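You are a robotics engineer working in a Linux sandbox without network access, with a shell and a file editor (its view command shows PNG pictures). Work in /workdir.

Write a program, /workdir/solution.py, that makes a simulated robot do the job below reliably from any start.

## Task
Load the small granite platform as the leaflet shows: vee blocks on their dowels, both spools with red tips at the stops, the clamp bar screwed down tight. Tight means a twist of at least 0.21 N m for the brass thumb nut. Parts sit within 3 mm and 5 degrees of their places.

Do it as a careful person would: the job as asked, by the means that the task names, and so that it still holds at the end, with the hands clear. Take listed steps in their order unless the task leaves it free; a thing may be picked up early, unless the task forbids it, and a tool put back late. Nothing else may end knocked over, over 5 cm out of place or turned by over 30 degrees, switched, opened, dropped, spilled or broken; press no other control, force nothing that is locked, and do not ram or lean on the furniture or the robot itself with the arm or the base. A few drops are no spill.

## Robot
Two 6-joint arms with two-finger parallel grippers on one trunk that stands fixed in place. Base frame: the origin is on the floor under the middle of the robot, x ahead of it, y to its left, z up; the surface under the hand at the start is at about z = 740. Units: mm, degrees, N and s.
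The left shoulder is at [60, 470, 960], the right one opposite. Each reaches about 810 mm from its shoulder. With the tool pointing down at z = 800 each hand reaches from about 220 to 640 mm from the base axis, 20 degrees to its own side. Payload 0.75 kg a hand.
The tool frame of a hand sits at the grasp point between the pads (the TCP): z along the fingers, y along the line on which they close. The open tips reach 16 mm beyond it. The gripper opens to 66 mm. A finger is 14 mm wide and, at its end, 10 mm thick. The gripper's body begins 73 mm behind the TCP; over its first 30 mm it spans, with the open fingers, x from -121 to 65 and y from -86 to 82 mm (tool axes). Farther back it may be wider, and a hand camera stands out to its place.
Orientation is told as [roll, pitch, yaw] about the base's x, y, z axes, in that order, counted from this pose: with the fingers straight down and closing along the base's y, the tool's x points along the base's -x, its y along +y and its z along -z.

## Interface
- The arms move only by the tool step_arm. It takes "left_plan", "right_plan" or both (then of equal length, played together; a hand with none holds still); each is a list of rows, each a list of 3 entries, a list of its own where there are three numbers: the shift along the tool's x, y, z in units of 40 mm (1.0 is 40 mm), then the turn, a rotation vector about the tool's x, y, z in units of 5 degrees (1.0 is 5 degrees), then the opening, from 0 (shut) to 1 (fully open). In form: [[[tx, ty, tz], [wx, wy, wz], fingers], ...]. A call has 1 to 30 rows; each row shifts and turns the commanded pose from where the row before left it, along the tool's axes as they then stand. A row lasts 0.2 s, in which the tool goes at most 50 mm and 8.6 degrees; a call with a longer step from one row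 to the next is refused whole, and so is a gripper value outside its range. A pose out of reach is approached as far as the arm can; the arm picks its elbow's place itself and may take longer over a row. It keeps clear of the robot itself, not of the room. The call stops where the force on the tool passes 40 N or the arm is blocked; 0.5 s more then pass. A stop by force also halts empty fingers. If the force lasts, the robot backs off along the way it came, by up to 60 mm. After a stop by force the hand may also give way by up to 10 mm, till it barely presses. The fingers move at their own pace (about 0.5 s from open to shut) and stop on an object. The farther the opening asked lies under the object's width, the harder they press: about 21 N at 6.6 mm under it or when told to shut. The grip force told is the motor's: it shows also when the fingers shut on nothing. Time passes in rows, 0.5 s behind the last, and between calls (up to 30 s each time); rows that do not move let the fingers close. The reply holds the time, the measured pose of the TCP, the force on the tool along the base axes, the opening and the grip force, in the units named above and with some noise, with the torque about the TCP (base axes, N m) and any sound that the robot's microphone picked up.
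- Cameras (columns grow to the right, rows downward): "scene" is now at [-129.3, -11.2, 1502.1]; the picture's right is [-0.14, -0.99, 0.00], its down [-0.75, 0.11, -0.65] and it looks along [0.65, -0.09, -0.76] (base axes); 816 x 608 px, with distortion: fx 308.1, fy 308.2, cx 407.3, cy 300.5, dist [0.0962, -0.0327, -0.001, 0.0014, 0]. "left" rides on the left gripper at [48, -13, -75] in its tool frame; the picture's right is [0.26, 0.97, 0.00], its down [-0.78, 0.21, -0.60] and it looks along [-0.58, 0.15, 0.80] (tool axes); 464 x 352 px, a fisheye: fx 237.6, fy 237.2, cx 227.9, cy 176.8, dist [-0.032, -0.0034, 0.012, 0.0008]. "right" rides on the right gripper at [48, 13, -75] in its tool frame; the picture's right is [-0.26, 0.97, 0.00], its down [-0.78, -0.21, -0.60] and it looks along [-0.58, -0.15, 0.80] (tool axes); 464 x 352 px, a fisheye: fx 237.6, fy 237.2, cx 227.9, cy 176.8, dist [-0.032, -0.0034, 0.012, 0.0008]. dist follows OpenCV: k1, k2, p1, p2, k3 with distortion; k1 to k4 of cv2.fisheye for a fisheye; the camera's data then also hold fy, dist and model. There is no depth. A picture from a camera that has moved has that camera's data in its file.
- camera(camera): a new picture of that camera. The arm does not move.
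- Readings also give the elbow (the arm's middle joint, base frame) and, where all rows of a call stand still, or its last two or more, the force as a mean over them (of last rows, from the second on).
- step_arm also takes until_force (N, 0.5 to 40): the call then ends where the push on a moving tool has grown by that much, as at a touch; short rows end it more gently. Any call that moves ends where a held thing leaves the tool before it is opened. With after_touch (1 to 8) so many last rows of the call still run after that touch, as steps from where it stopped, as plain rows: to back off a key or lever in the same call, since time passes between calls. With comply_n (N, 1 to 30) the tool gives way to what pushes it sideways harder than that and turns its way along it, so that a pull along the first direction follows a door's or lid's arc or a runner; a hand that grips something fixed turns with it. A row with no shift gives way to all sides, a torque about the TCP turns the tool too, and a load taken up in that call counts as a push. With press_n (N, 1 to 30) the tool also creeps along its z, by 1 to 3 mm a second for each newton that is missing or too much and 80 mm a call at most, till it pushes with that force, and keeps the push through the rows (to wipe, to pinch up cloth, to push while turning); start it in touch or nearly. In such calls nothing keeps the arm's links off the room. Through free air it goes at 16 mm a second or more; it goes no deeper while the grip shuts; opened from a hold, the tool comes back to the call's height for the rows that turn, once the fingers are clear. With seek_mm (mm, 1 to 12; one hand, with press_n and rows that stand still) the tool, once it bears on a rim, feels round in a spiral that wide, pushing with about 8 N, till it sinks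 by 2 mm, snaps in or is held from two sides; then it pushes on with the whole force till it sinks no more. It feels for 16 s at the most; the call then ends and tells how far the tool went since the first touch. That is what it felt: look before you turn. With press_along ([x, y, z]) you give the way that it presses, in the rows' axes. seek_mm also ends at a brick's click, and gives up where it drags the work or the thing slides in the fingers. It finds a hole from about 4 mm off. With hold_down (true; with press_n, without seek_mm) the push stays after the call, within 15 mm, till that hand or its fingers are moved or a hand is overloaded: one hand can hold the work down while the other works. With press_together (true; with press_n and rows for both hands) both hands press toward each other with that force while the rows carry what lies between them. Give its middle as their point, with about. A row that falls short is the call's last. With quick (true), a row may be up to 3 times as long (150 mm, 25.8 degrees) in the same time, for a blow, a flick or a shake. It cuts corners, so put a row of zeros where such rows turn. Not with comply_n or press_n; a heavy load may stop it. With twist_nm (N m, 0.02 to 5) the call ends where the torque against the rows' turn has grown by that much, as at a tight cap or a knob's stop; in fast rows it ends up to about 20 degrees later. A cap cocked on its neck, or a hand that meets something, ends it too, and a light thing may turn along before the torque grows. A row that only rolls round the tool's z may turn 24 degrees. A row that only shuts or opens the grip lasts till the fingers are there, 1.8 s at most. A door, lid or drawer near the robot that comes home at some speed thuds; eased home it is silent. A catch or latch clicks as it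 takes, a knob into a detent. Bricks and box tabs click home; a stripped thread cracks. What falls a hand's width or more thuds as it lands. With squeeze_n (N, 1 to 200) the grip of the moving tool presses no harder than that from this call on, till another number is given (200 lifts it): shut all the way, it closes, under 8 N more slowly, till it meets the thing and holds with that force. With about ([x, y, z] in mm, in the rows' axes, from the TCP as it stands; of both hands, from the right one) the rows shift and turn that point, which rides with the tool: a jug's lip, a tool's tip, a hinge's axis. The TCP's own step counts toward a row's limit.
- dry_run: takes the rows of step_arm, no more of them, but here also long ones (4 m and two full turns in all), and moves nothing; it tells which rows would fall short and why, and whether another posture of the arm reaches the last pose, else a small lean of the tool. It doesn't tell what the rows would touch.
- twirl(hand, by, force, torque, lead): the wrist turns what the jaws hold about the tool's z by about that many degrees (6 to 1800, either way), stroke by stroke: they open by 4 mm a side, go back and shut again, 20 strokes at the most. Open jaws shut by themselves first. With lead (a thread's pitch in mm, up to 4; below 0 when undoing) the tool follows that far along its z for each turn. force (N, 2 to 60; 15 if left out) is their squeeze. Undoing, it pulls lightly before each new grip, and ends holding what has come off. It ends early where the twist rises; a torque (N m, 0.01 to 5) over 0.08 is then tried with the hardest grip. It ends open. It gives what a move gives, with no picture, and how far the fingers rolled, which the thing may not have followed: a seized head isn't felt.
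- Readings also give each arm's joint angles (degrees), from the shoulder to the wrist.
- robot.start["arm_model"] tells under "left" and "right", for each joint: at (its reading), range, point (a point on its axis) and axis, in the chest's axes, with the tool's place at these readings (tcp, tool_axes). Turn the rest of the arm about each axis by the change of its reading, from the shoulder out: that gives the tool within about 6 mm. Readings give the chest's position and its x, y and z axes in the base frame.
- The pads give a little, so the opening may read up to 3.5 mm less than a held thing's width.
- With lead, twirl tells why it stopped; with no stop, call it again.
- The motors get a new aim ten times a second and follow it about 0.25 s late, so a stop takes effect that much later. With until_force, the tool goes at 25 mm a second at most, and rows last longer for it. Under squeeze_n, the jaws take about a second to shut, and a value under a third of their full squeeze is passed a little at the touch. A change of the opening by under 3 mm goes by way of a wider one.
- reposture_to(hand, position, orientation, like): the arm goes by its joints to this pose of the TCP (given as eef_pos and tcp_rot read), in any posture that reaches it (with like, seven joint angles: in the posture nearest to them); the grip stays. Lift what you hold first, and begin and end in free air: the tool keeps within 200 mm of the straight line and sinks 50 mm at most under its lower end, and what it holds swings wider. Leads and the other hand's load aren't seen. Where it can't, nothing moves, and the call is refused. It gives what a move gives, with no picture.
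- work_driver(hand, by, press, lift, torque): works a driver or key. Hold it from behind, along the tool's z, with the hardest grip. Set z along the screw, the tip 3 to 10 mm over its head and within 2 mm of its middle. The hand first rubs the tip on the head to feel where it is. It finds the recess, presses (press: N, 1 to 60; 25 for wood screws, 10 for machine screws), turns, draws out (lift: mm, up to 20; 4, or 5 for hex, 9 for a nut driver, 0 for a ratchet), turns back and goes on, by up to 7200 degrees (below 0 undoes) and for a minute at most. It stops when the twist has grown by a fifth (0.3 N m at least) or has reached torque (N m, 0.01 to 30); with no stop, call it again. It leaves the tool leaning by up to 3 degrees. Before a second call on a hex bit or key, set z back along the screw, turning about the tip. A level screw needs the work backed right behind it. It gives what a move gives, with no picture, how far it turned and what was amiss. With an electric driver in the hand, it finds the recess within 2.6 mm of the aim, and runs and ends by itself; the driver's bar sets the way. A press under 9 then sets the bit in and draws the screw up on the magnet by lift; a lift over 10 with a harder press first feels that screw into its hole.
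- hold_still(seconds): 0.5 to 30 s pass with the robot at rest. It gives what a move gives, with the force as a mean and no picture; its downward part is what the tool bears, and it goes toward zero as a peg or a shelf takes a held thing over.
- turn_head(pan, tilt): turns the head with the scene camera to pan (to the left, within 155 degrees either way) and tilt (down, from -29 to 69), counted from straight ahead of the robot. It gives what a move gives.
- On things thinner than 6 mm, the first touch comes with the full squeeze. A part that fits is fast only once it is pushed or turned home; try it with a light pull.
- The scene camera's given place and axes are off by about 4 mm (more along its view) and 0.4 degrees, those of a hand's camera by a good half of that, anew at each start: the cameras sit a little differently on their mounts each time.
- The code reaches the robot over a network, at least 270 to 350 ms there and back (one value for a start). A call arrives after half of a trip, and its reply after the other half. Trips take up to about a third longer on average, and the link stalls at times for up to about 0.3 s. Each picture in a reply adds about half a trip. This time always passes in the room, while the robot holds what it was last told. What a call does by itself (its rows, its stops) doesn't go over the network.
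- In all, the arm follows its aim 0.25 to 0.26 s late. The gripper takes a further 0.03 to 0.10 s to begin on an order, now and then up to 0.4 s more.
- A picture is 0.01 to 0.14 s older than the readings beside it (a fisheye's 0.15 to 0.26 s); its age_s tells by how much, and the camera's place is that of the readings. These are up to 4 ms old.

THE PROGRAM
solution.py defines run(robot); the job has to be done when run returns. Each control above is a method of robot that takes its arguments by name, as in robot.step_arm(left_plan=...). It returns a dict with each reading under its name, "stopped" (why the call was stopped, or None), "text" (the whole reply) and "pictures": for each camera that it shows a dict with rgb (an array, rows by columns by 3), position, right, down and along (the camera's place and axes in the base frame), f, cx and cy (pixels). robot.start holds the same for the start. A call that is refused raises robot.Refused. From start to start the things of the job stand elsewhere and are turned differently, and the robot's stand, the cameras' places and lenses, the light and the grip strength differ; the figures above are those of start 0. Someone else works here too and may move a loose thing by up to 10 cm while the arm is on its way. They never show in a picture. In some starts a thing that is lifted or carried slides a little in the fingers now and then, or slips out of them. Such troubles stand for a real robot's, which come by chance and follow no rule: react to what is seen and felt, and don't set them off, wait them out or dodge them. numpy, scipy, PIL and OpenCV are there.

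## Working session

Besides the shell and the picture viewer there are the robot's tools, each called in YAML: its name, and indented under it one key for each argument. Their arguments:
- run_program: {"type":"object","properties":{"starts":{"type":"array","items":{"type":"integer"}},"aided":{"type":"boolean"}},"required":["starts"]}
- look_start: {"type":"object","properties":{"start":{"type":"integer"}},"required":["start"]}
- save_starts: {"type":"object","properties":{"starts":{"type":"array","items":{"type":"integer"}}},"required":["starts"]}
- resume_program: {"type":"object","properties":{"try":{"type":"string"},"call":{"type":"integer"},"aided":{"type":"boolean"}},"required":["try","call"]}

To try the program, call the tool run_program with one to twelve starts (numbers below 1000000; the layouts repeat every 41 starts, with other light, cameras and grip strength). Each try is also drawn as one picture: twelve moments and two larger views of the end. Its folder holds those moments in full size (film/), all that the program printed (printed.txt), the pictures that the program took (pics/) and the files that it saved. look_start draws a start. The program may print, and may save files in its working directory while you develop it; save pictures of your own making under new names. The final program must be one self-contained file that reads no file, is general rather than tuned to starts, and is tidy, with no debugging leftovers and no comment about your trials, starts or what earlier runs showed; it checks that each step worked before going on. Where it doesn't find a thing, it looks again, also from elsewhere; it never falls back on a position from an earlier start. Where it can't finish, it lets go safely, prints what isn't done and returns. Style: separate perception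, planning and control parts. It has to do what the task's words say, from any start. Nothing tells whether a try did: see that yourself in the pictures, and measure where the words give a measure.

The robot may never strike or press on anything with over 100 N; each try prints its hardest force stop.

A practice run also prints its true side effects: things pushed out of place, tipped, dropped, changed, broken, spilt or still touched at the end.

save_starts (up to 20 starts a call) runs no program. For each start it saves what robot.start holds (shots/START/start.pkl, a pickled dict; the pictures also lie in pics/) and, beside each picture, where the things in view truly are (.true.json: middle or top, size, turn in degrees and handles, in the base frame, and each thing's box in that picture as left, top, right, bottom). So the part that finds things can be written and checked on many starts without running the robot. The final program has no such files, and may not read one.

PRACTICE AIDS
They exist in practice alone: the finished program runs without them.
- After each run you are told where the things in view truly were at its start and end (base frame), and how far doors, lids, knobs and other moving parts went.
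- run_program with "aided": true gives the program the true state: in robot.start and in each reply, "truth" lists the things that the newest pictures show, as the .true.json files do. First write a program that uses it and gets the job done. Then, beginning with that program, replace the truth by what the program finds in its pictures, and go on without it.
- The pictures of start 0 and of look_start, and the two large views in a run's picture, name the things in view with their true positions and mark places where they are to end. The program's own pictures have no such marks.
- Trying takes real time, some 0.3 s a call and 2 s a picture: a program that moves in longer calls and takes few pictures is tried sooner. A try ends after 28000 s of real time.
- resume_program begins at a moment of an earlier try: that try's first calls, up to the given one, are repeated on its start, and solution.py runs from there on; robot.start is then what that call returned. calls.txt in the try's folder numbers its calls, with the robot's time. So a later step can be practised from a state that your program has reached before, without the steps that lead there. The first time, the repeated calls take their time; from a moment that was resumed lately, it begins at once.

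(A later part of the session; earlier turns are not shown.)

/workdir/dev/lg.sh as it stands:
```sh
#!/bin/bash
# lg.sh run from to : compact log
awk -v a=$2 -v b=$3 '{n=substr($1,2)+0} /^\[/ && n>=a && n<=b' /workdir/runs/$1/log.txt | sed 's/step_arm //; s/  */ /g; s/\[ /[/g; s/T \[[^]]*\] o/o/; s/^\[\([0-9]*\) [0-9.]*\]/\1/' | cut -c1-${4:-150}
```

```bash
cd /workdir; cat src/d_control.py
```

```text
# ======================================================================================
# Control
# ======================================================================================

def note(*words):
    """Development trace."""


class Link:
    """The robot with its newest readings."""

    def __init__(self, robot):
        self.robot, self.readings = robot, dict(robot.start)

    def call(self, name, **arguments):
        try:
            reply = getattr(self.robot, name)(**arguments)
        except self.robot.Refused as refusal:
            raise Setback(f'{name} was refused: {refusal}') from None
        self.readings.update(reply)
        return reply

    def picture(self, camera):
        return Picture(self.call('camera', camera=camera)['pictures'][camera])


class Arm:
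    """Moves one arm along joint paths and makes up for the sag and friction of its joints."""

    SAG = rad([0, 0.19, 0.08, 0, 0.17, 0])          # for each N m of the arm's own weight
    GIVE = rad([1.0, 0.22, 0.25, 0.7, 1.2, 4.0])    # for each N m from outside

    def __init__(self, link, side):
        self.link, self.side, self.model = link, side, Kinematics(side)
        self.goal = self.q              # where the motors' aim takes the joints if nothing is in the way
        self.slack = np.zeros(6)        # how far the aim is ahead of that, within the joints' friction
        self.command = self.aim(self.goal, self.slack)
        self.fingers = FULL_OPENING

    def reading(self, name):
        return np.array(self.link.readings[f'{self.side}_{name}'], float)

    @property
    def read_pose(self):
        rotation = Rotation.from_euler('xyz', self.reading('tcp_rot'), degrees=True).as_matrix()
        return frame(rotation * [-1, 1, -1], self.reading('eef_pos'))

    @property
    def q(self):
        return self.model.solve(self.read_pose)[0]

    @property
    def opening(self):
        return float(self.reading('opening'))

    def friction(self, q):
        """How far an aim has to be ahead before the joint slides."""
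        return rad([0.15, 0.53, 0.4, 0.1, 0.21, 0.12] + np.abs(self.model.load(q)) * [0, 0.08, 0, 0, 0, 0])

    def aim(self, goal, ahead):
        return self.model.pose(goal + ahead - self.SAG * self.model.load(goal))

    def bend(self, goal, push):
        """How far the joints give way when the tool pushes with a force, given in N along the base's axes."""
        tool, points, axes = self.model.chain(goal)
        return self.GIVE * (np.cross(axes, tool[:3, 3] - points) @ push) / 1000

    def take_stock(self):
        """In free air: go on from the joints' readings, and put a part of what they are off down to the aim."""
        q = self.q
        off = untwist(inv(self.model.pose(self.goal)) @ self.read_pose)
        note('      stock', off[:3], deg(off[3:]), deg(q - self.goal))
        size = norm(off[:3]) / 5 + deg(norm(off[3:]))
        self.command = self.command @ twist(off * np.clip(0.2 + 0.3 * size, 0.35, 0.8))
        self.goal, self.slack = q, self.model.solve(self.command)[0] + self.SAG * self.model.load(q) - q

    def rows_to(self, goal, keenness=8.0, push=None, stride=1.0):
        """The rows that take the joints to a goal, where the tool is to `push` on what it touches."""
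        band = self.friction(goal)
        self.slack = np.clip(self.slack + np.clip(keenness * (goal - self.goal), -2 * band, 2 * band), -band, band)
        a, b = self.command, self.aim(goal, self.slack + (0 if push is None else self.bend(goal, push)))
        self.goal, self.command, step = goal, b, untwist(inv(a) @ b)
        ways = [a] + between(a, b, int(max(norm(step[:3]) / 47, deg(norm(step[3:])) / 8.2) / stride) + 1)
        steps = [untwist(inv(c) @ d) for c, d in zip(ways, ways[1:])]
        return [[(s[:3] / 40).tolist(), (deg(s[3:]) / 5).tolist(), self.fingers / FULL_OPENING] for s in steps]

    def finger_rows(self, *openings):
        self.fingers = float(np.clip(openings[-1], 0, FULL_OPENING))
        return [[[0, 0, 0], [0, 0, 0], float(np.clip(opening / FULL_OPENING, 0, 1))] for opening in openings]

    def send(self, rows, **options):
        """Play rows; tells why the robot stopped, if it did."""
        for k in range(0, len(rows), 30):
            stopped = self.link.call('step_arm', **{self.side + '_plan': rows[k:k + 30]}, **options)['stopped']
            if stopped:
                self.start_afresh()
                return stopped
        return None

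    def play(self, goals, keenness=8.0, pushes=None, **options):
        pushes = pushes or [None] * len(goals)
        return self.send([row for goal, push in zip(goals, pushes) for row in self.rows_to(goal, keenness, push)], **options)

    def relax(self):
        """Aim at the place where the joints are, so that the tool stops pushing on what it touches."""
        self.goal, self.slack = self.q, self.friction(self.q) * [0, 1, 0, 0, 0, 0]
        self.play([self.goal])

    def start_afresh(self):
        """After a stop the robot's aim is the pose that it reads."""
        self.goal, self.slack, self.command = self.q, self.SAG * self.model.load(self.q), self.read_pose

    def follow(self, goal, pace, **options):
        """Go straight, in the joints, to a goal at about `pace` mm a row."""
        start = self.goal
        ways = [self.model.pose(start + (goal - start) * s) for s in np.linspace(0, 1, 7)]
        steps = np.array([untwist(inv(a) @ b) for a, b in zip(ways, ways[1:])])
        size = 6 * max(norm(steps[:, :3], axis=1).max(), 250 * norm(steps[:, 3:], axis=1).max())
        count = int(max(size, 200 * np.abs(goal - start).max()) / pace) + 1
        return self.play([start + (goal - start) * k / count for k in range(1, count + 1)], **options)

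    def set_fingers(self, opening):
        self.send(self.finger_rows(opening))

    def close_on(self, width):
        """Shut the fingers, slowly where they meet a thing of about this width."""
        self.send(self.finger_rows(width + 2, width - 3, 0))


class Hand(Arm):
    """An arm with its camera, moving to true poses in the room."""

    def __init__(self, link, side):
        super().__init__(link, side)
        self.home = self.model.solve(tool_pose([320, 270 * SIDES[side], 1000]))[0]
        self.parking = self.model.solve(tool_pose([290, 430 * SIDES[side], 1010]))[0]
        self.room = self.calibration = None
        self.part = None                # the part between the fingers
        self.gripped = self.held = None     # its pose in the tool's frame when it was gripped, and as last seen

    @property
    def tool(self):
        return self.calibration.tool(self.q)

    def joints(self, tool, point=PAD):
        """The readings for a pose; at the end of its reach the tool leans outward a little, about a point."""
        pivot = carry(tool, point)
        axis = unit(np.cross(tool[:3, 2], pivot - self.model.shoulder))
        for lean in rad(np.arange(0, 6.1, 0.5)):
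            q, left = self.calibration.joints(turned_about(tool, twist(np.r_[0, 0, 0, axis * lean]), pivot))
            if left > 3 and self.model.leeway(q) > rad(-1):
                return q
        raise Setback(f'a pose is out of the {self.side} hand\'s reach')

    def look(self):
        return Sight(self.link.picture(self.side), self.calibration, self.opening + 2.0 * (self.part is not None),
                     self.room)

    def skin(self):
        points, margins = hand_skin(self.side, max(self.opening, self.fingers))
        if self.part is None:
            return points, margins
        load = carry(self.held, part_skin(self.part.kind))
        return np.r_[points, load], np.r_[margins, np.full(len(load), 2.0)]

    def free_move(self, goal, pace):
        self.take_stock()
        stopped = self.follow(goal, pace)
        if stopped:
            raise Setback(f'the {self.side} hand stopped: {stopped}')

    def travel(self, goal):
        """Go round the things in the room to a posture."""
        self.calibration.local = np.eye(4)
        way = plan_way(self, Obstacles.of(self.room), self.q, goal, *self.skin())
        for k, waypoint in enumerate(way):
            near = norm(self.calibration.tool(waypoint)[:3, 3] - self.tool[:3, 3]) < 140 and k in (0, len(way) - 1)
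            self.free_move(waypoint, 18 if near else 34 if self.part is None else 28)

    def park(self):
        if np.abs(self.q - self.parking).max() > rad(4):
            self.travel(self.parking)

    def miss(self, tool, point=PAD):
        """How far a point of the tool, and the tool's turn, are from where they are to be; in the tool's axes."""
        return untwist(shift(-np.asarray(point)) @ inv(self.tool) @ tool @ shift(point))

    def nudge(self, tool, point=PAD):
        """One short step in free air toward a pose; what is right already is left as it is."""
        self.take_stock()
        miss = self.miss(tool, point)
        if norm(miss[:3]) > 5 or norm(miss[3:]) > rad(3):
            stopped = self.follow(self.joints(tool, point), 8)
        else:
            slope = self.model.jacobian(self.goal)
            slope[:3] += np.cross(slope[3:].T, point).T
            weigh = np.kron(np.eye(2), self.tool[:3, :3]) * np.r_[1, 1, 0.4, [1 / rad(0.6)] * 3][:, None]
            slope, miss = weigh @ slope, weigh @ miss
            change = np.linalg.solve(slope.T @ slope + np.eye(6) / rad(2.0) ** 2, slope.T @ miss)
            stopped = self.play([self.goal + change], keenness=25)
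        if stopped:
            raise Setback(f'the {self.side} hand met something: {stopped}')

    def settle(self, tool, tolerance):
        """Come to rest at a pose in free air."""
        for attempt in range(4):
            miss = self.miss(tool)
            miss, turned = self.tool[:3, :3] @ miss[:3] * [1, 1, 0.6], deg(norm(miss[3:]))
            if norm(miss) < tolerance and turned < tolerance:
                return
            if attempt > 1 and norm(miss) > 5:
                raise Setback(f'the {self.side} hand does not get to its place')
            self.nudge(tool)

    def glide(self, tools, **options):
        """Pass through poses, one a row, going on from the last aim whatever the tool touches."""
        return self.play([self.joints(tool) for tool in tools], **options)
```

```bash
cd /workdir; sed -n 1,300p src/b_vision.py
```

```text
# ======================================================================================
# Perception
# ======================================================================================

class Picture:
    """A camera's picture with its lens; `pose` is the camera's place as the robot tells it."""

    def __init__(self, data):
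        self.rgb = np.asarray(data['rgb'])[..., :3]
        self.size = np.array(self.rgb.shape[1::-1])
        self.focal = np.array([data['f'], data.get('fy', data['f'])], float)
        self.centre = np.array([data['cx'], data['cy']], float)
        self.fisheye = data.get('model') == 'fisheye'
        self.lens = np.r_[np.asarray(data.get('dist', ()), float), np.zeros(5)][:4 if self.fisheye else 5]
        u, _, v = np.linalg.svd(np.array([data['right'], data['down'], data['along']], float).T)
        self.pose = frame(u @ v, data['position'])
        self.channels = self._channels()

    def _channels(self):
        """Brightness and colour contrasts, after making the bright grey surroundings neutral."""
        rgb = self.rgb.astype(np.float32)
        some = rgb[::4, ::4].reshape(-1, 3)
        light = some.mean(1)
        plain = some[(light > np.percentile(light, 55)) & (some.max(1) < 252) & (np.ptp(some, axis=1) < 0.3 * light)]
        grey = np.median(plain, axis=0) if len(plain) > 50 else np.full(3, 200.0, np.float32)
        r, g, b = np.moveaxis(rgb * (150 / np.maximum(grey, 20)), -1, 0)
        return {'light': (r + g + b) / 3, 'blue': b - r, 'orange': r - b, 'brass': (r + g) / 2 - b, 'red': r - g}

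    def mask(self, paint):
        """The pixels that show a paint."""
        if 'is ' + paint not in self.channels:
            light, warm, red = (cv2.GaussianBlur(self.channels[c], (0, 0), 0.6) for c in ('light', 'orange', 'red'))
            hue = red / np.maximum(warm, 1)
            vivid = warm > 12 + 0.2 * light
            self.channels['is ' + paint] = {'blue': -warm > 11 + 0.19 * light, 'brass': vivid & (hue < 0.42),
                                            'orange': vivid & (hue >= 0.42) & (hue < 0.8),
                                            'red': vivid & (hue >= 0.8)}[paint]
        return self.channels['is ' + paint]

    def pixels(self, points):
        """Where points, given in the camera's frame, are seen."""
        k = self.lens.tolist()
        if self.fisheye:
            off = np.hypot(points[..., 0], points[..., 1]) + 1e-12
            angle = np.arctan2(off, points[..., 2])
            a2 = angle * angle
            flat = points[..., :2] * (angle * (1 + a2 * (k[0] + a2 * (k[1] + a2 * (k[2] + a2 * k[3])))) / off)[..., None]
        else:
            x, y = (np.clip(points[..., i] / np.maximum(points[..., 2], 1e-3), -1.7, 1.7) for i in (0, 1))
            r2 = x * x + y * y
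            gain = 1 + r2 * (k[0] + r2 * (k[1] + r2 * k[4]))
            flat = np.stack([x * gain + 2 * k[2] * x * y + k[3] * (r2 + 2 * x * x),
                             y * gain + k[2] * (r2 + 2 * y * y) + 2 * k[3] * x * y], -1)
        return flat * self.focal.astype(flat.dtype) + self.centre.astype(flat.dtype)

    def rays(self, pixels):
        pixels = np.asarray(pixels, float).reshape(-1, 1, 2)
        matrix = np.array([[self.focal[0], 0, self.centre[0]], [0, self.focal[1], self.centre[1]], [0, 0, 1]])
        undo = cv2.fisheye.undistortPoints if self.fisheye else cv2.undistortPoints
        flat = undo(pixels, matrix, self.lens).reshape(-1, 2)
        return unit(np.c_[flat, np.ones(len(flat))])

    def shows(self, pixels, border=4):
        inside = ((pixels > border) & (pixels < self.size - 1 - border)).all(-1)
        return inside & (norm(pixels - self.centre, axis=-1) < self.size[0] / 2 - border) if self.fisheye else inside

    def sample(self, image, pixels):
        flat = np.resize(pixels.astype(np.float32), (pixels.size // 512 + 1, 256, 2))
        values = cv2.remap(image, flat, None, cv2.INTER_LINEAR, borderMode=cv2.BORDER_REPLICATE)
        return values.ravel()[:pixels.size // 2].reshape(pixels.shape[:-1])


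def cast(bodies, rays):
    """Distance and paint of the first thing on each ray; bodies are (shape, pose in the camera's frame)."""
    depth, paint = np.full(len(rays), np.inf), np.full(len(rays), 'none', dtype='U8')
    for shape, pose in bodies:
        eye, ways = -pose[:3, 3] @ pose[:3, :3], rays @ pose[:3, :3]
        for solid in shape.solids:
            to = solid.middle - eye
            near = np.nonzero(to @ to - (ways @ to) ** 2 <= solid.radius ** 2)[0]
            if not len(near):
                continue
            slope = ways[near] @ solid.planes[:, :3].T
            reach = -(solid.planes[:, :3] @ eye + solid.planes[:, 3]) / np.where(np.abs(slope) < 1e-12, 1e-12, slope)
            enter = np.where(slope < 0, reach, -np.inf).max(1)
            hit = (enter <= np.where(slope >= 0, reach, np.inf).min(1)) & (enter > 0) & (enter < depth[near])
            depth[near[hit]], paint[near[hit]] = enter[hit], solid.paint
    return depth, paint


def edge_rule(inner, outer):
    """The channel in which an outline shows, the sign of its step (0: either) and the least step."""
    colours = ('blue', 'orange', 'brass', 'red')
    if (inner, outer) == ('brass', 'orange'):
        return 'red', -1, 7
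    if inner in colours:
        return inner, 1, 7
    if inner == 'hole':
        return ('blue', -1, 6) if outer == 'blue' else ('light', -1, 8)
    if inner == 'steel' and outer in colours:
        return outer, -1, 7
    if inner == 'steel' and outer in ('plate', 'none'):
        return 'orange', 1, 4
    if outer == 'finger':
        return ('light', 1, 12) if inner == 'steel' else None
    if inner == 'plate' and outer in ('granite', 'side'):
        return 'light', 1, 12
    if outer in ('plate', 'none'):
        if inner in ('black', 'granite', 'pallet', 'finger'):
            return 'light', -1, 14
        if inner in ('post', 'stud', 'dowel'):
            return 'light', 0, 10
    if inner in ('post', 'stud', 'steel') and outer in ('granite', 'side', 'pallet', 'black'):
        return 'light', 1, 12
    return None


def outline(picture, shape, pose, others, spacing):
    """Points on a shape's visible outlines: in its frame, in the picture, their normals, the paints on both sides."""
    eye = -pose[:3, 3] @ pose[:3, :3]
    front = shape.faces[..., :3] @ eye + shape.faces[..., 3] > 0
    edges = np.nonzero(front[:, 0] != front[:, 1])[0]
    ends = picture.pixels(carry(pose, shape.ends[edges]))
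    counts = np.clip(norm(ends[:, 0] - ends[:, 1], axis=1) / spacing + 0.8, 0, 70).astype(int)
    share = (np.arange(counts.sum()) - np.repeat(np.cumsum(counts) - counts, counts) + 0.5) / np.repeat(counts, counts)
    edges = np.repeat(edges, counts)
    along = shape.ends[edges, 1] - shape.ends[edges, 0]
    points = shape.ends[edges, 0] + along * share[:, None]
    seen, along = carry(pose, points), along @ pose[:3, :3].T
    rays, pixels = unit(seen), picture.pixels(seen)
    out = unit(np.cross(seen, along))
    out *= -np.sign((out * carry(pose, shape.inside[edges])).sum(1))[:, None]
    normals = unit(picture.pixels(seen + along * 1e-3) - pixels)[:, ::-1] * [1, -1]
    normals *= np.sign(((picture.pixels(rays + out * 1e-3) - pixels) * normals).sum(1))[:, None]
    probes = unit(np.concatenate([rays + out * k / picture.focal[0] for k in (0.05, 2.0, -1.2)]))
    depth, paint = (a.reshape(3, -1) for a in cast([(shape, pose)] + list(others), probes))
    inner = shape.paints[edges]
    good = (picture.shows(pixels) & (rays[:, 2] > 0.3) & (depth[0] > norm(seen, axis=1) - 0.7)
            & (paint[0] == paint[1]) & (paint[2] == inner) & (paint[0] != inner))
    good &= np.array([edge_rule(a, b) is not None for a, b in zip(inner, paint[0])], bool)
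    return points[good], pixels[good], normals[good], inner[good], paint[0][good]


BLEED = 0.7     # pixels by which blur lets a white face reach into a black one


def find_edges(picture, pixels, normals, inner, outer, reach):
    """How far along each normal the picture shows the expected edge (nan where it does not)."""
    offsets = np.full(len(pixels), np.nan)
    steps = np.arange(-reach - 1.5, reach + 1.6, 0.5)
    places = steps[2:-2]
    for pair in set(zip(inner, outer)):
        channel, sign, least = edge_rule(*pair)
        these = (inner == pair[0]) & (outer == pair[1])
        normal = normals[these][:, None, None]
        grid = (pixels[these][:, None, None] + normal * steps[:, None, None]
                + normal[..., ::-1] * [1, -1] * np.array([[-1.0], [0], [1]]))
        profile = picture.sample(picture.channels[channel], grid).mean(2)
        drop = profile[:, :-4] - profile[:, 4:]
        drop = drop * sign if sign else np.abs(drop)
        before, peak, after = drop[:, :-2], drop[:, 1:-1], drop[:, 2:]
        merit = np.where((peak >= before) & (peak >= after) & (peak > least),
                         np.sqrt(np.abs(peak)) * (1 - 0.5 * (places[1:-1] / reach) ** 2), 0)
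        at = np.arange(len(merit)), merit.argmax(1)
        fine = 0.25 * (before[at] - after[at]) / np.minimum(before[at] - 2 * peak[at] + after[at], -1e-6)
        offsets[these] = np.where(merit[at] > 0, places[1:-1][at[1]] + fine, np.nan)
    inside, outside = (picture.sample(picture.channels['light'], pixels + normals * (np.nan_to_num(offsets) + k)[:, None])
                       for k in (-2, 2))
    return offsets + BLEED * (outside - inside) / (outside + inside + 1)


class Fit:
    """A shape's pose in the camera's frame, fitted to the picture's edges.

    The pose may shift and turn in the frame `pivot`, by about `spread` (three mm, three degrees).
    Of the `expected` points of the outline, `count`, or that `share`, were found where the fit has it; `doubt` is the spread that is left.
    """

    EDGE_NOISE = 0.6

    def __init__(self, picture, shape, pose, others, pivot, spread, reaches=(8, 5, 3, 2), spacing=3.0):
        spread = np.r_[spread[:3], rad(spread[3:])]
        rest, change = inv(pivot) @ pose, np.zeros(6)
        self.pose, self.share, self.count, self.expected, self.doubt = pose, 0.0, 0, 0, spread
        self.weight = np.zeros((6, 6))
        for reach in reaches:
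            points, pixels, normals, inner, outer = outline(picture, shape, self.pose, others, spacing)
            offsets = find_edges(picture, pixels, normals, inner, outer, reach)
            found, self.expected = np.isfinite(offsets), len(offsets)
            if found.sum() < 6:
                self.share = 0.0
                return
            points, normals = carry(rest, points[found]), normals[found]
            aims = pixels[found] + normals * offsets[found, None]
            for scale in reach * np.array([0.6, 0.4, 0.3, 0.25, 0.25]):
                turned = points @ twist(change)[:3, :3].T
                seen = carry(pivot, turned + change[:3])
                now = picture.pixels(seen)
                misses = ((now - aims) * normals).sum(1)
                slope = np.stack([((picture.pixels(seen + pivot[:3, i] * 0.01) - now) * normals).sum(1) * 100
                                  for i in range(3)], 1)
                slope = np.c_[slope, np.cross(turned, slope)]
                trust = 1 / (1 + (misses / scale) ** 2) ** 1.5 / max(self.EDGE_NOISE, scale) ** 2
                self.weight = slope.T @ (slope * trust[:, None])
                total = self.weight + np.diag(spread ** -2.0)
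                change = change - np.linalg.solve(total, slope.T @ (trust * misses) + change / spread ** 2)
            self.pose = pivot @ twist(change) @ rest
            self.count = int((np.abs(misses) < 0.9).sum())
            self.share, self.doubt = self.count / len(found), np.sqrt(np.diag(inv(total)))
        self.change = change


def finger_bodies(mount, opening, shapes=FINGER_COVER):
    """The fingers as their own camera sees them; `mount` is the tool's pose in the camera's frame."""
    return [(shapes[s], mount @ shift(0, s * opening / 2, 0)) for s in (-1, 1)]


def rim(half_x, half_y, z, count=14):
    """Points round a rectangle: near side, far side, right side, left side."""
    t = np.linspace(-1, 1, count)
    one = np.ones(count)
    return np.concatenate([np.c_[x * half_x, y * half_y, z * one] for x, y in ((-one, t), (one, t), (t, -one), (t, one))])


def grid_of(xs, ys, z):
    return np.stack(np.meshgrid(xs, ys, [z]), -1).reshape(-1, 3)


def search_pattern(picture, bright, dark, cap, places, yaws):
    """The upright pose at which a thing's `bright` points most outshine its `dark` ones, pair by pair."""
    light = cv2.GaussianBlur(picture.channels['light'], (0, 0), 0.8) / 150
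    view = inv(picture.pose)

    def best_of(places, yaws):
        seen = carry(view, places).astype(np.float32)[:, None, None]
        arms = [(carry(turn(2, yaw), [bright, dark]) @ view[:3, :3].T).astype(np.float32) for yaw in yaws]
        values = np.array([picture.sample(light, picture.pixels(seen + arm)) for arm in arms])
        scores = np.clip((values[:, :, 0] - values[:, :, 1]) / cap, -1, 1).mean(-1)
        best = np.unravel_index(np.argsort(-scores, axis=None)[:5], scores.shape)
        return [(scores[i, j], places[j], yaws[i]) for i, j in zip(*best)]

    near = np.arange(-8, 8.1, 2)
    score, place, yaw = max((best_of(place + grid_of(near, near, 0), yaw + (yaws[1] - yaws[0]) * np.arange(-3, 4) / 4)[0]
                             for _, place, yaw in best_of(places, yaws)), key=lambda found: found[0])
    return score, shift(place) @ turn(2, yaw)


def find_platform(picture):
    """The platform's pose in the scene picture: a bright plate on a dark slab. None if it is not there."""
    bright = np.r_[rim(60, 106, 0, 7), rim(104, 150, -62, 7)[:7]]
    dark = np.r_[rim(79, 130, -12, 7), rim(90, 140, -45, 7)[:7]]
    places = grid_of(np.arange(380, 760, 8.0), np.arange(-300, 320, 8.0), PLATE_Z)
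    score, pose = search_pattern(picture, bright, dark, 0.6, places, rad(np.arange(-24, 25, 6)))
    seen = inv(picture.pose) @ pose
    fit = Fit(picture, PLATFORM, seen, [], seen, [6, 6, 0.01, 0.01, 0.01, 3], (3, 2, 2))
    return picture.pose @ fit.pose if score > 0.4 and fit.share > 0.3 else None


def find_leaflet(picture, platform):
    """The pose of the leaflet behind the platform; as near as it could stand where it does not show."""
    lean = turn(1, LEAFLET_LEAN)
    face = lean @ shift(0, 0, 152) @ turn(1, np.pi / 2)
    x, y, _ = platform[:3, 3]
    places = grid_of(x + np.arange(90, 260, 6.0), y + np.arange(-240, 240, 6.0), TABLE_Z)
    score, pose = search_pattern(picture, carry(face, rim(148, 206, 0, 9)), carry(face, rim(160, 218, 0, 9)), 0.2,
                                 places, rad(np.arange(-21, 22, 3)))
    return (pose if score > 0.35 else shift(x + 100, y, TABLE_Z)) @ lean


def find_pallet(picture, platform):
    """The pose of the dark pallet in the scene picture, or None."""
    places = grid_of(np.arange(200, platform[0, 3] + 60, 11.0), np.arange(-400, 500, 11.0), TABLE_Z)
    places = places[(np.abs(places - platform[:3, 3])[:, :2] > [120, 180]).any(1)]
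    _, pose = search_pattern(picture, rim(90, 62, 17, 7), rim(66, 24, 30, 7), 0.5, places, rad(np.arange(0, 180, 15)))
    seen = inv(picture.pose) @ pose
    fit = Fit(picture, PALLET, seen, [(PLATFORM, inv(picture.pose) @ platform)], seen,
              [8, 8, 0.01, 0.01, 0.01, 8], (5, 3, 2), 2.0)
    return picture.pose @ fit.pose if fit.share > 0.6 else None


def register_platform(picture, shape, guess, mount, others):
    """Fit the platform in a hand's picture whose camera pose may be several degrees off."""
    coarse = np.stack(np.meshgrid(*(np.arange(0, n, 2.0) for n in picture.size)), -1)
    hidden = np.isfinite(cast(others, picture.rays(coarse))[0]).reshape(coarse.shape[:2]) | ~picture.shows(coarse)
    hidden = cv2.resize(hidden.astype(np.uint8), tuple(picture.size), interpolation=cv2.INTER_NEAREST)
    tone = np.where(cv2.dilate(hidden, np.ones((9, 9))) > 0, 0, np.clip((picture.channels['light'] - 90) / 30, -1, 1))
    tone = cv2.GaussianBlur(tone.astype(np.float32), (0, 0), 2)
    points = carry(inv(mount) @ guess, np.r_[rim(62, 109, 0), rim(79, 128, -12), rim(100, 162, -12)])
    signs = np.repeat([1.0, -1.0, 0.5], len(points) // 3)
    spread = np.r_[7, 7, 7, rad([3.5] * 3)]
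    tries = np.random.default_rng(0).normal(size=(6000, 6))
    moved = np.einsum('nij,kj->nki', Rotation.from_rotvec(tries[:, 3:] * spread[3:]).as_matrix(), points)
    pixels = picture.pixels(carry(mount, moved + (tries * spread)[:, None, :3]))
    score = (picture.sample(tone, pixels) * picture.shows(pixels) * signs).mean(1) - 0.002 * (tries ** 2).sum(1)
    fits = []
    for k in np.argsort(-score)[:6]:
        start = mount @ twist(tries[k] * spread) @ inv(mount) @ guess
        fits.append(Fit(picture, shape, start, others, mount, [10, 10, 10, 4, 4, 4], (10, 7, 5, 3, 2), 4.0))
```

```bash
cd /workdir; sed -n 300,541p src/b_vision.py
```

```text
        fits.append(Fit(picture, shape, start, others, mount, [10, 10, 10, 4, 4, 4], (10, 7, 5, 3, 2), 4.0))
        if fits[-1].share > 0.75:
            break
    return max(fits, key=lambda fit: fit.share)


def find_mount(picture, tool, opening):
    """The tool's pose in its camera's frame, set right by where the picture shows the fingertips."""
    told = inv(picture.pose) @ tool
    fingers = Shape([(corners * [1, s, 1] + [0, s * opening / 2, 0], 'finger')
                     for s in (-1, 1) for corners in finger_pieces()])
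    fit = Fit(picture, fingers, told, [], frame(told[:3, :3]), [2.5] * 3 + [0.3] * 3, (20, 14, 8, 5, 3, 2), 4.0)
    return shift(carry(fit.pose, PAD) - carry(told, PAD)) @ told if fit.share > 0.4 else None


class Patch:
    """The picture round one spot, straightened, with the pixels of one paint at +1, hidden ones at 0, others at -1."""

    def __init__(self, picture, camera, spot, kind, others):
        self.kind, self.eye = kind, camera[:3, 3]
        self.half, distance = 56, norm(spot - self.eye)
        self.focal = distance * self.half / (1.9 * kind.radius + 14)
        ahead = unit(carry(inv(camera), spot))
        straight = least_turn([0, 0, 1.0], ahead)
        self.camera = camera @ straight
        steps = np.arange(-self.half, self.half + 1) / self.focal
        rays = unit(carry(straight, grid_of(steps, steps, 1.0)))
        pixels = picture.pixels(rays)
        paint = picture.sample(picture.mask(kind.paint).astype(np.float32), pixels) * 2 - 1
        hidden = ~picture.shows(pixels, 0) | (cast(others, rays)[0] < distance - 0.6 * kind.radius)
        self.image = np.where(hidden & (paint < 0), 0, paint).reshape(len(steps), -1).astype(np.float32)

    def pixels(self, points):
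        seen = carry(inv(self.camera), points)
        return seen[..., :2] / seen[..., 2:] * self.focal + self.half

    def match(self, pose):
        """Slide the part's silhouette over the patch's middle; gives the agreement and the pose that is moved there."""
        drawn = np.zeros(self.image.shape, np.uint8)
        solids = [s for s in self.kind.shape.solids if s.paint != 'hole']
        for solid in sorted(solids, key=lambda s: -norm(carry(pose, s.middle) - self.eye)):
            hull = cv2.convexHull((self.pixels(carry(pose, solid.corners)) * 16).astype(np.int32))
            cv2.fillConvexPoly(drawn, hull, int(solid.paint == self.kind.paint), cv2.LINE_8, 4)
        if not drawn.any():
            return 0.0, pose
        ring = cv2.dilate(drawn, np.ones((9, 9))) - drawn
        x, y, w, h = cv2.boundingRect(drawn + ring)
        pattern = (drawn / drawn.sum() - ring / ring.sum())[y:y + h, x:x + w].astype(np.float32) / 2
        scores = cv2.matchTemplate(self.image, pattern, cv2.TM_CCORR)
        covering = np.pad(drawn + ring, 2 * self.half)[3 * self.half + y::-1, 3 * self.half + x::-1]
        _, score, _, (u, v) = cv2.minMaxLoc(scores * covering[:scores.shape[0], :scores.shape[1]])
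        middle = carry(pose, self.kind.middle)
        ray = self.camera[:3, :3] @ np.r_[self.pixels(middle) + [u - x, v - y] - self.half, self.focal]
        return score, shift(self.eye + ray * (middle[2] - self.eye[2]) / ray[2] - middle) @ pose


def fit_part(picture, camera, part, others, spread, reaches=(8, 5, 3, 2)):
    """Fit a part's pose, which may shift and turn about its middle along the room's axes."""
    seen = inv(camera)
    return Fit(picture, part.kind.shape, seen @ part.pose, others, seen @ shift(part.middle), spread, reaches, 2.0)


def paint_rays(picture, camera, kind):
    """The rays, in the room, to the blobs of a part's paint; the largest blob comes first."""
    _, _, stats, centres = cv2.connectedComponentsWithStats(picture.mask(kind.paint).astype(np.uint8))
    rays = []
    for area, centre in sorted(zip(stats[1:, cv2.CC_STAT_AREA], map(tuple, centres[1:])), reverse=True)[:30]:
        ray = camera[:3, :3] @ picture.rays(centre)[0]
        distance = (camera[2, 3] - TABLE_Z) / max(-ray[2], 1e-6)
        if distance < 1600 and area >= max(8, 70 * (picture.focal[0] / distance) ** 2):
            rays.append(ray)
    return rays


def at_height(camera, ray, z):
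    return camera[:3, 3] + ray * (z - camera[2, 3]) / ray[2]


def match_part(picture, camera, kind, ray, stand, others):
    """The agreement and pose of a part that shows on a ray and lies as `stand` does, but for its place and yaw."""
    spot = at_height(camera, ray, carry(stand, kind.mark)[2])
    patch = Patch(picture, camera, spot, kind, others)
    axial = kind.round and abs(stand[2, 2]) > 0.99
    poses = [turn(2, yaw) @ stand for yaw in rad(np.arange(0, 1 if axial else 360, 10 if kind is BAR else 15))]
    pose = max((patch.match(shift(spot - carry(pose, kind.mark)) @ pose) for pose in poses), key=lambda m: m[0])[1]
    return max((patch.match(turned_about(pose, turn(2, yaw), carry(pose, kind.middle)))
                for yaw in rad([0] if axial else [-6, -3, 0, 3, 6])), key=lambda m: m[0])


def stands_on(room, camera, kind, ray):
    """The ways in which a part that shows on a ray may lie, each with a handicap for the less usual ones."""
    stands = []
    for floor in (TABLE_Z, PLATE_Z, PLATE_Z - 12):
        spot = at_height(camera, ray, floor + 12)
        if room.in_work_area(spot) and floor in room.floors(spot, 20):
            stands += [(shift(0, 0, floor) @ rest, 0.06 * (k > 0) + 0.03 * (floor > TABLE_Z))
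                       for k, rest in enumerate(kind.rests[:1] if kind is SPOOL else kind.rests)]
    tip = at_height(camera, ray, POCKET_Z + 85)
    if kind is SPOOL and room.in_work_area(tip) and TABLE_Z in room.floors(tip, -20):
        stands.append((shift(0, 0, POCKET_Z + 50), 0.0))
    return stands


def meets(part, camera, ray):
    """Whether a ray in the room passes within a few millimetres of a part."""
    ahead = ray * norm(part.middle - camera[:3, 3])
    rays = unit(ahead + carry(least_turn([0, 0, 1.0], ray), grid_of([-4, 0, 4], [-4, 0, 4], 0)))
    return np.isfinite(cast([(part.kind.shape, shift(-camera[:3, 3]) @ part.pose)], rays)[0]).any()


def find_parts(picture, camera, room, kind, others, near=None):
    """The loose parts of one kind in a picture, all or those within 130 mm of a point; the clearest comes first."""
    found = []
    for ray in paint_rays(picture, camera, kind):
        taken = [part for _, part in found] + [part for part in room.seated.values() if part.kind is kind]
        if near is not None and norm(np.cross(near - camera[:3, 3], ray)) > 130:
            continue
        if any(meets(part, camera, ray) for part in taken):
            continue
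        matches = [(match_part(picture, camera, kind, ray, stand, others), handicap)
                   for stand, handicap in stands_on(room, camera, kind, ray)]
        matches = sorted(((score - handicap, pose) for (score, pose), handicap in matches), key=lambda m: -m[0])
        if matches and matches[0][0] > 0.5:
            part = Part(kind, matches[0][1], [pose for score, pose in matches[1:3] if score > matches[0][0] - 0.15])
            if kind is SPOOL and abs(part.pose[2, 2]) < 0.5:
                part.lookalikes.append(turned_about(part.pose, turn(2, np.pi), part.mark))
            if all(norm(part.mark - other.mark) > 17 for other in taken):
                found.append((matches[0][0], part))
    missing = sum(seat.kind is kind and seat not in room.seated for seat in SEATS)
    return [part for _, part in sorted(found, key=lambda match: -match[0])[:missing]]


class Calibration:
    """Where one hand truly is. The joints' offsets and the arm's place are learnt from views of the platform."""

    SPREAD = np.r_[rad([1.5] * 6), 7, 7, 5, 1, 1, 1, rad([0.4] * 3)]
    SCATTER = np.diag(np.r_[[0.8] * 3, rad([0.25] * 3)] ** 2)
    DRIFT = np.diag(np.r_[[3.0] * 3, rad([0.8] * 3)] ** 2)

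    def __init__(self, model, told, mount):
        self.model, self.told, self.mount = model, told, mount
        self.errors, self.views = np.zeros(15), []
        self.local = np.eye(4)      # what the newest view adds; it holds only near that view

    def tool(self, q):
        return shift(self.errors[6:9]) @ self.model.pose(q + self.errors[:6]) @ twist(self.errors[9:]) @ self.local

    def joints(self, tools):
        """The readings at which the tool truly has these poses, and the reach left over."""
        q, left = self.model.solve(shift(-self.errors[6:9]) @ tools @ inv(twist(self.errors[9:]) @ self.local))
        return q - self.errors[:6], left

    def learn(self, q, tool, weight, lasting):
        self.local = np.eye(4)
        noise = inv(weight + np.eye(6) * 1e-6)
        if lasting:
            self.views = self.views[:6] + self.views[6:][-30:] + [(q, tool, inv(noise + self.SCATTER))]
            for _ in range(3):
                total, pull = np.diag(self.SPREAD ** -2.0), -self.errors / self.SPREAD ** 2
                for at, seen, trust in self.views:
                    now = self.tool(at)
                    miss = untwist(inv(now) @ seen)
                    slope = np.c_[self.model.jacobian(at), np.r_[now[:3, :3].T, np.zeros((3, 3))], np.eye(6)]
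                    trust = trust / np.sqrt(1 + miss @ trust @ miss / 20)
                    total, pull = total + slope.T @ trust @ slope, pull + slope.T @ trust @ miss
                self.errors = self.errors + np.linalg.solve(total, pull)
        self.local = twist(self.DRIFT @ np.linalg.solve(self.DRIFT + noise, untwist(inv(self.tool(q)) @ tool)))


class Sight:
    """A picture of a hand's camera, with the hand's pose at that moment."""

    def __init__(self, picture, calibration, opening, room):
        self.picture, self.calibration, self.room = picture, calibration, room
        self.q = calibration.model.solve(picture.pose @ calibration.told)[0]
        self.covers = finger_bodies(calibration.mount, opening)

    @property
    def tool(self):
        return self.calibration.tool(self.q)

    @property
    def camera(self):
        return self.tool @ inv(self.calibration.mount)

    def locate_hand(self, lasting=True):
        """Set the hand's pose right by the platform; tells whether the platform showed well enough."""
        mount, guess = self.calibration.mount, inv(self.camera) @ self.room.platform
        shape, others = self.room.landmark, self.covers + self.room.bodies(self.camera, landmark=False)
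        if self.calibration.views:
            fits = [Fit(self.picture, shape, guess, others, mount, [4, 4, 4, 1.2, 1.2, 1.2], reaches)
                    for reaches in ((5, 3, 2), (12, 8, 5, 3, 2))]
            fit = max(fits, key=lambda fit: fit.count)
        if not self.calibration.views or fit.share < 0.6:
            fit = register_platform(self.picture, shape, guess, mount, others)
        if fit.share < 0.6 or fit.count < 40:
            return False
        self.calibration.learn(self.q, self.room.platform @ inv(fit.pose) @ mount, fit.weight, lasting)
        return True

    def measure(self, part, spread, poses=None):
        """The best fit of a part, from its pose or from each of several; the fit's pose is made the room's."""
        others = self.covers + self.room.bodies(self.camera, without=part)
        scale = self.picture.focal[0] / norm(part.middle - self.camera[:3, 3])
        wide = float(np.clip(1.2 * spread[0] * scale, 5, 14))
        fits = [fit_part(self.picture, self.camera, Part(part.kind, pose), others, spread, reaches)
                for pose in poses or [part.pose] for reaches in ((4, 3, 2), (wide, 0.6 * wide, 3, 2))]
        fit = max(fits, key=lambda fit: fit.share)
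        fit.pose = self.camera @ fit.pose
        return fit

    def check_seat(self, seat):
        """The fit of the part in a seat, and whether it sits right; None where too little of it shows to tell."""
        part = self.room.seated[seat]
        fit = self.measure(part, [2, 2, 3, 2, 2, 2])
        off = offset(fit.pose, part.pose)
        across = inv(part.pose)[:2, :3] @ off[3:] if seat.kind.round else off[3:]
        right = (fit.share > seat.kind.least_share and norm(off[:2]) < 2.3 and -3.5 < off[2] < 2.5 + 2 * (seat.kind is NUT)
                 and norm(across) < rad(4))
        note('  seat', seat.name, round(fit.share, 2), fit.count, fit.expected, off[:3], deg(off[3:]), fit.doubt[:3], right)
        return fit, right if fit.expected >= 30 else None

    def measure_held(self, kind, gripped):
        """The pose in the tool's frame of the part between the fingers, and whether it has left the pose `gripped`."""
        mount = self.calibration.mount
        others = self.covers + self.room.bodies(self.camera)

        def fit_from(pose, spread):
            fits = (Fit(self.picture, kind.shape, mount @ pose, others, mount @ shift(PAD), spread, reaches, 2.5)
                    for reaches in ((4, 3, 2), (12, 8, 5, 3, 2)))
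            return max(fits, key=lambda fit: fit.share)

        best = steady = fit_from(gripped, [2, 1, 2, 0.6, 2, 2])
        for angle in (0, -12, 12, -25, 25, -45, 45):
            for x, z in ((0, 0), (0, 5), (5, 0), (-5, 0)):
                if best.share < 0.8:
                    fit = fit_from(shift(x, 0, z) @ turned_about(gripped, turn(1, rad(angle)), PAD), [3, 1.5, 3, 3, 8, 6])
                    best = fit if fit.share > best.share + 0.05 else best
        if best.share < kind.least_share or best.count < 25:
            return None, True
        self.covers = self.covers + [(kind.shape, best.pose)]
        return inv(mount) @ best.pose, best is not steady
```

```bash
cd /workdir; for s in 5 6; do echo == $s; dev/lg.sh 022_start$s 0 120 230 | grep -v stock | grep -v '  \. \|^[0-9]* \. ' | head -40; done; cat dev/lib.py; cat dev/ed.py; ls runs | tail -12; nproc
```

```text
== 5
5 survey [('vee block', [303.0, 121.0, 755.0], 1), ('vee block', [370.0, 255.0, 755.0], 1), ('vee block', [379.0, 350.0, 755.0], 1), ('vee block', [481.0, 149.0, 755.0], 1), ('spool', [336.0, -81.0, 803.0], 1), ('spool', [353.0, -
7 calibrate left True [1. -0.2 0.2 -2.1 -0.4 -0.4] [-1.6 5. -1.4 0.1 -0. 0. ]
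9 calibrate left True [1.3 -0.5 0.7 -2.9 -0.4 0.2] [-1.1 4.2 -1.8 -0.2 0.2 0.2]
11 calibrate left True [1.3 -0.4 0.6 -2.8 -0.4 0.1] [-1.1 5. -1.9 -0.4 0.1 0.2]
14 calibrate right True [0.8 0.4 -0.3 -1.1 -0.4 -0.9] [1.6 3.3 -0.1 -0. 0.1 0. ]
16 calibrate right True [0.5 0.2 -0.3 -0.8 -0.5 -1.3] [-0.2 4.2 -0.9 -0.2 0. 0.2]
18 calibrate right True [0.5 0.2 -0.4 -0.8 -0.5 -1.3] [-0.3 3.7 -1. -0.1 -0. 0.3]
18 CHECKPOINT step
18 leg thumb nut right 0 90 None 1.2
22 pick thumb nut 20 share 0.08 8 [0.7 2.7 -0.2] [-1. -0.3 -2. ] [0.8 1. 2.9]
22 SETBACK the thumb nut is not where it was
24 survey [('vee block', [303.0, 121.0, 755.0], 1), ('vee block', [370.0, 255.0, 755.0], 1), ('vee block', [379.0, 350.0, 755.0], 1), ('vee block', [481.0, 149.0, 755.0], 1), ('spool', [336.0, -81.0, 803.0], 1), ('spool', [353.0, 
24 CHECKPOINT step
24 leg thumb nut right 0 270 None 1.3
27 pick thumb nut 20 share 0.0 0 [0. -0. 0.] [-0. -0. -0.] [4. 4. 3.]
27 SETBACK the thumb nut is not where it was
29 survey [('vee block', [303.0, 121.0, 755.0], 1), ('vee block', [370.0, 255.0, 755.0], 1), ('vee block', [379.0, 350.0, 755.0], 1), ('vee block', [481.0, 149.0, 755.0], 1), ('spool', [336.0, -81.0, 803.0], 1), ('spool', [353.0, 
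29 CHECKPOINT step
29 leg thumb nut right 0 255 None 1.4
32 pick thumb nut 20 share 0.0 0 [-0. -0. -0.] [-0. 0. -0.] [4. 4. 3.]
32 SETBACK the thumb nut is not where it was
34 survey [('vee block', [303.0, 121.0, 755.0], 1), ('vee block', [370.0, 255.0, 755.0], 1), ('vee block', [379.0, 350.0, 755.0], 1), ('vee block', [481.0, 149.0, 755.0], 1), ('spool', [336.0, -81.0, 803.0], 1), ('spool', [353.0, 
34 CHECKPOINT step
34 leg thumb nut right 0 105 None 1.6
37 pick thumb nut 20 share 0.0 0 [0. -0. 0.] [-0. -0. -0.] [4. 4. 3.]
37 SETBACK the thumb nut is not where it was
39 survey [('vee block', [303.0, 121.0, 755.0], 1), ('vee block', [370.0, 255.0, 755.0], 1), ('vee block', [379.0, 350.0, 755.0], 1), ('vee block', [481.0, 149.0, 755.0], 1), ('spool', [336.0, -81.0, 803.0], 1), ('spool', [353.0, 
39 CHECKPOINT step
39 leg thumb nut right 0 105 None 1.6
42 pick thumb nut 20 share 0.0 0 [0. -0. -0.] [0. -0. -0.] [4. 4. 3.]
42 SETBACK the thumb nut is not where it was
== 6
5 survey [('vee block', [333.0, 356.0, 755.0], 1), ('vee block', [319.0, 289.0, 755.0], 1), ('vee block', [446.0, 347.0, 755.0], 1), ('vee block', [265.0, 370.0, 755.0], 1), ('spool', [336.0, 94.0, 803.0], 1), ('spool', [326.0, 16
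7 calibrate left True [0.5 0.1 0.1 0.3 -0. 0.2] [0.3 1.6 -0.2 0. 0. -0. ]
9 calibrate left True [0.6 -0.5 0.7 0. -0. 0.3] [1.8 0.7 -1.7 -0.4 0.1 0.3]
11 calibrate left True [0.5 -0.4 0.6 0.1 -0. 0.3] [1.8 1.2 -1.9 -0.4 -0. 0.3]
14 calibrate right True [0.2 -0.1 -0.4 1.6 -1.4 -0.5] [2.6 -1.3 -1.1 -0. -0. 0.1]
16 calibrate right True [-0.1 -0.1 -0.3 1.8 -1.7 -0.8] [0.7 -0.7 -1.3 0.2 0.2 -0. ]
18 calibrate right True [-0.1 -0. -0.4 1.8 -1.8 -0.8] [0.7 -1.6 -1.3 0.1 0.3 0. ]
18 CHECKPOINT step
18 leg thumb nut right 0 305 None 2.3
21 pick thumb nut 20 share 0.12 11 [0.8 0.6 0.4] [-2.4 -0.6 -0.6] [1.4 0.8 2.7]
21 SETBACK the thumb nut is not where it was
23 survey [('vee block', [333.0, 356.0, 755.0], 1), ('vee block', [319.0, 289.0, 755.0], 1), ('vee block', [447.0, 346.0, 755.0], 1), ('vee block', [264.0, 369.0, 755.0], 1), ('spool', [336.0, 94.0, 803.0], 1), ('spool', [326.0, 1
23 CHECKPOINT step
23 leg thumb nut right 0 35 None 3.6
26 pick thumb nut 20 share 0.0 0 [0. -0. 0.] [-0. -0. 0.] [4. 4. 3.]
26 SETBACK the thumb nut is not where it was
28 survey [('vee block', [333.0, 356.0, 755.0], 1), ('vee block', [319.0, 289.0, 755.0], 1), ('vee block', [446.0, 347.0, 755.0], 1), ('vee block', [265.0, 369.0, 755.0], 1), ('spool', [336.0, 94.0, 803.0], 1), ('spool', [326.0, 1
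28 CHECKPOINT step
28 leg thumb nut right 0 305 None 3.8
31 pick thumb nut 20 share 0.12 11 [1.2 0.1 0.5] [-0.5 -0.3 0.1] [1.4 0.7 2.8]
31 SETBACK the thumb nut is not where it was
33 survey [('vee block', [333.0, 356.0, 755.0], 1), ('vee block', [319.0, 289.0, 755.0], 1), ('vee block', [447.0, 347.0, 755.0], 1), ('vee block', [264.0, 371.0, 755.0], 1), ('spool', [336.0, 94.0, 803.0], 1), ('spool', [326.0, 1
33 CHECKPOINT step
33 leg thumb nut left 0 35 None 4.6
37 pick thumb nut 20 share 0.0 0 [-0. 0. 0.] [0. -0. 0.] [4. 4. 3.]
37 SETBACK the thumb nut is not where it was
39 survey [('vee block', [333.0, 356.0, 755.0], 1), ('vee block', [319.0, 289.0, 755.0], 1), ('vee block', [446.0, 347.0, 755.0], 1), ('vee block', [265.0, 370.0, 755.0], 1), ('spool', [336.0, 94.0, 803.0], 1), ('spool', [326.0, 1
39 CHECKPOINT step
39 leg thumb nut right 0 35 None 5.1
42 pick thumb nut 20 share 0.0 0 [0. 0. 0.] [-0. 0. 0.] [4. 4. 3.]
42 SETBACK the thumb nut is not where it was
import glob,json,pickle,time,sys,os
from PIL import Image
exec(''.join(open(f).read() for f in sorted(glob.glob('/workdir/src/*.py'))))
np.set_printoptions(precision=2,suppress=True,linewidth=220)
def loadpic(f):
    d=json.load(open(f[:-4]+'.json'));d['rgb']=np.array(Image.open(f).convert('RGB'));return Picture(d)
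def draw(pic,bodies,scale=2,rot=True,img=None):
    im=cv2.resize(np.ascontiguousarray(pic.rgb),None,fx=scale,fy=scale,interpolation=cv2.INTER_CUBIC)
    for i,(sh,pose) in enumerate(bodies):
        pts,px,nr,a,b=outline(pic,sh,pose,bodies[:i]+bodies[i+1:],2.5)
        for p in px: cv2.circle(im,tuple(np.round((p+.5)*scale-.5).astype(int).tolist()),0 if scale<3 else 1,[(255,0,255),(0,255,0),(255,255,0),(0,255,255)][i%4],-1)
    return im[::-1,::-1].copy() if rot else im
def sheet(ims,cols,out='/workdir/pics/m.png'):
    h=max(i.shape[0] for i in ims);w=max(i.shape[1] for i in ims)
    W=np.zeros((h*((len(ims)+cols-1)//cols),w*cols,3),np.uint8)
    for k,i in enumerate(ims): W[(k//cols)*h:(k//cols)*h+i.shape[0],(k%cols)*w:(k%cols)*w+i.shape[1]]=i
    Image.fromarray(W).save(out)
def load_ck(run,call):
    sys.modules['<run_path>']=sys.modules['__main__'];sh=list(KINDS)+list(SEATS)+[k.shape for k in KINDS]
    class U(pickle.Unpickler):
        def persistent_load(s,i): return None if i=='robot' else sh[i]
    return U(open('/workdir/runs/%s/ck_%d.pkl'%(run,call),'rb')).load()[1]
def pic_of(run,call):
    """the picture of a camera call"""
    calls=[l.split() for l in open(f'/workdir/runs/{run}/calls.txt')];k=sum(c[-1]=='camera' for c in calls[:call])
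    fs=[f for f in sorted(glob.glob(f'/workdir/runs/{run}/pics/*.png'),key=lambda f:int(os.path.basename(f).split('_')[0])) if not os.path.basename(f).startswith('000')]
    return loadpic(fs[k-1])
def sub(f,a,b):
    f='/workdir/src/'+f;s=open(f).read();assert a in s,(f,a);open(f,'w').write(s.replace(a,b))
def cut(f,a,b,new):
    """replace from marker a up to (not including) marker b (None: the end)"""
    f='/workdir/src/'+f;s=open(f).read();i=s.index(a);j=len(s) if b is None else s.index(b,i+1);open(f,'w').write(s[:i]+new+s[j:])
G,V,P,C,S,J='a_geometry.py','b_vision.py','c_planning.py','d_control.py','e_skills.py','f_job.py'
021_start0
021_start18
021_start2
021_start8
022_start1
022_start18
022_start2
022_start5
022_start6
022_start7
022_start8
022_start9
2
```

```bash
cd /workdir; ls runs/022_start5 | head -40; ls runs/022_start5/pics | head; cat runs/022_start5/printed.txt | head -30
```

```text
c0002_left.jpg
c0004_right.jpg
c0005_scene.jpg
c0007_left.jpg
c0009_left.jpg
c0011_left.jpg
c0014_right.jpg
c0016_right.jpg
c0018_right.jpg
c0022_right.jpg
c0024_scene.jpg
c0027_right.jpg
c0029_scene.jpg
c0032_right.jpg
c0034_scene.jpg
c0037_right.jpg
c0039_scene.jpg
c0042_right.jpg
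calls.txt
ck_18.pkl
ck_24.pkl
ck_29.pkl
ck_34.pkl
ck_39.pkl
film
film.png
log.txt
pics
printed.txt
solution.py
000_left.json
000_left.png
000_right.json
000_right.png
000_scene.json
000_scene.png
002_left.json
002_left.png
005_right.json
005_right.png
setback: the thumb nut is not where it was
setback: the thumb nut is not where it was
setback: the thumb nut is not where it was
setback: the thumb nut is not where it was
setback: the thumb nut is not where it was
not done: the far left vee block is not in place; the far right vee block is not in place; the near left vee block is not in place; the near right vee block is not in place; the left spool is not in place; the right spool is not in place; the clamp bar is not in place; the left thumb nut is not in place; the right thumb nut is not in place
real 436 cpu 175
```

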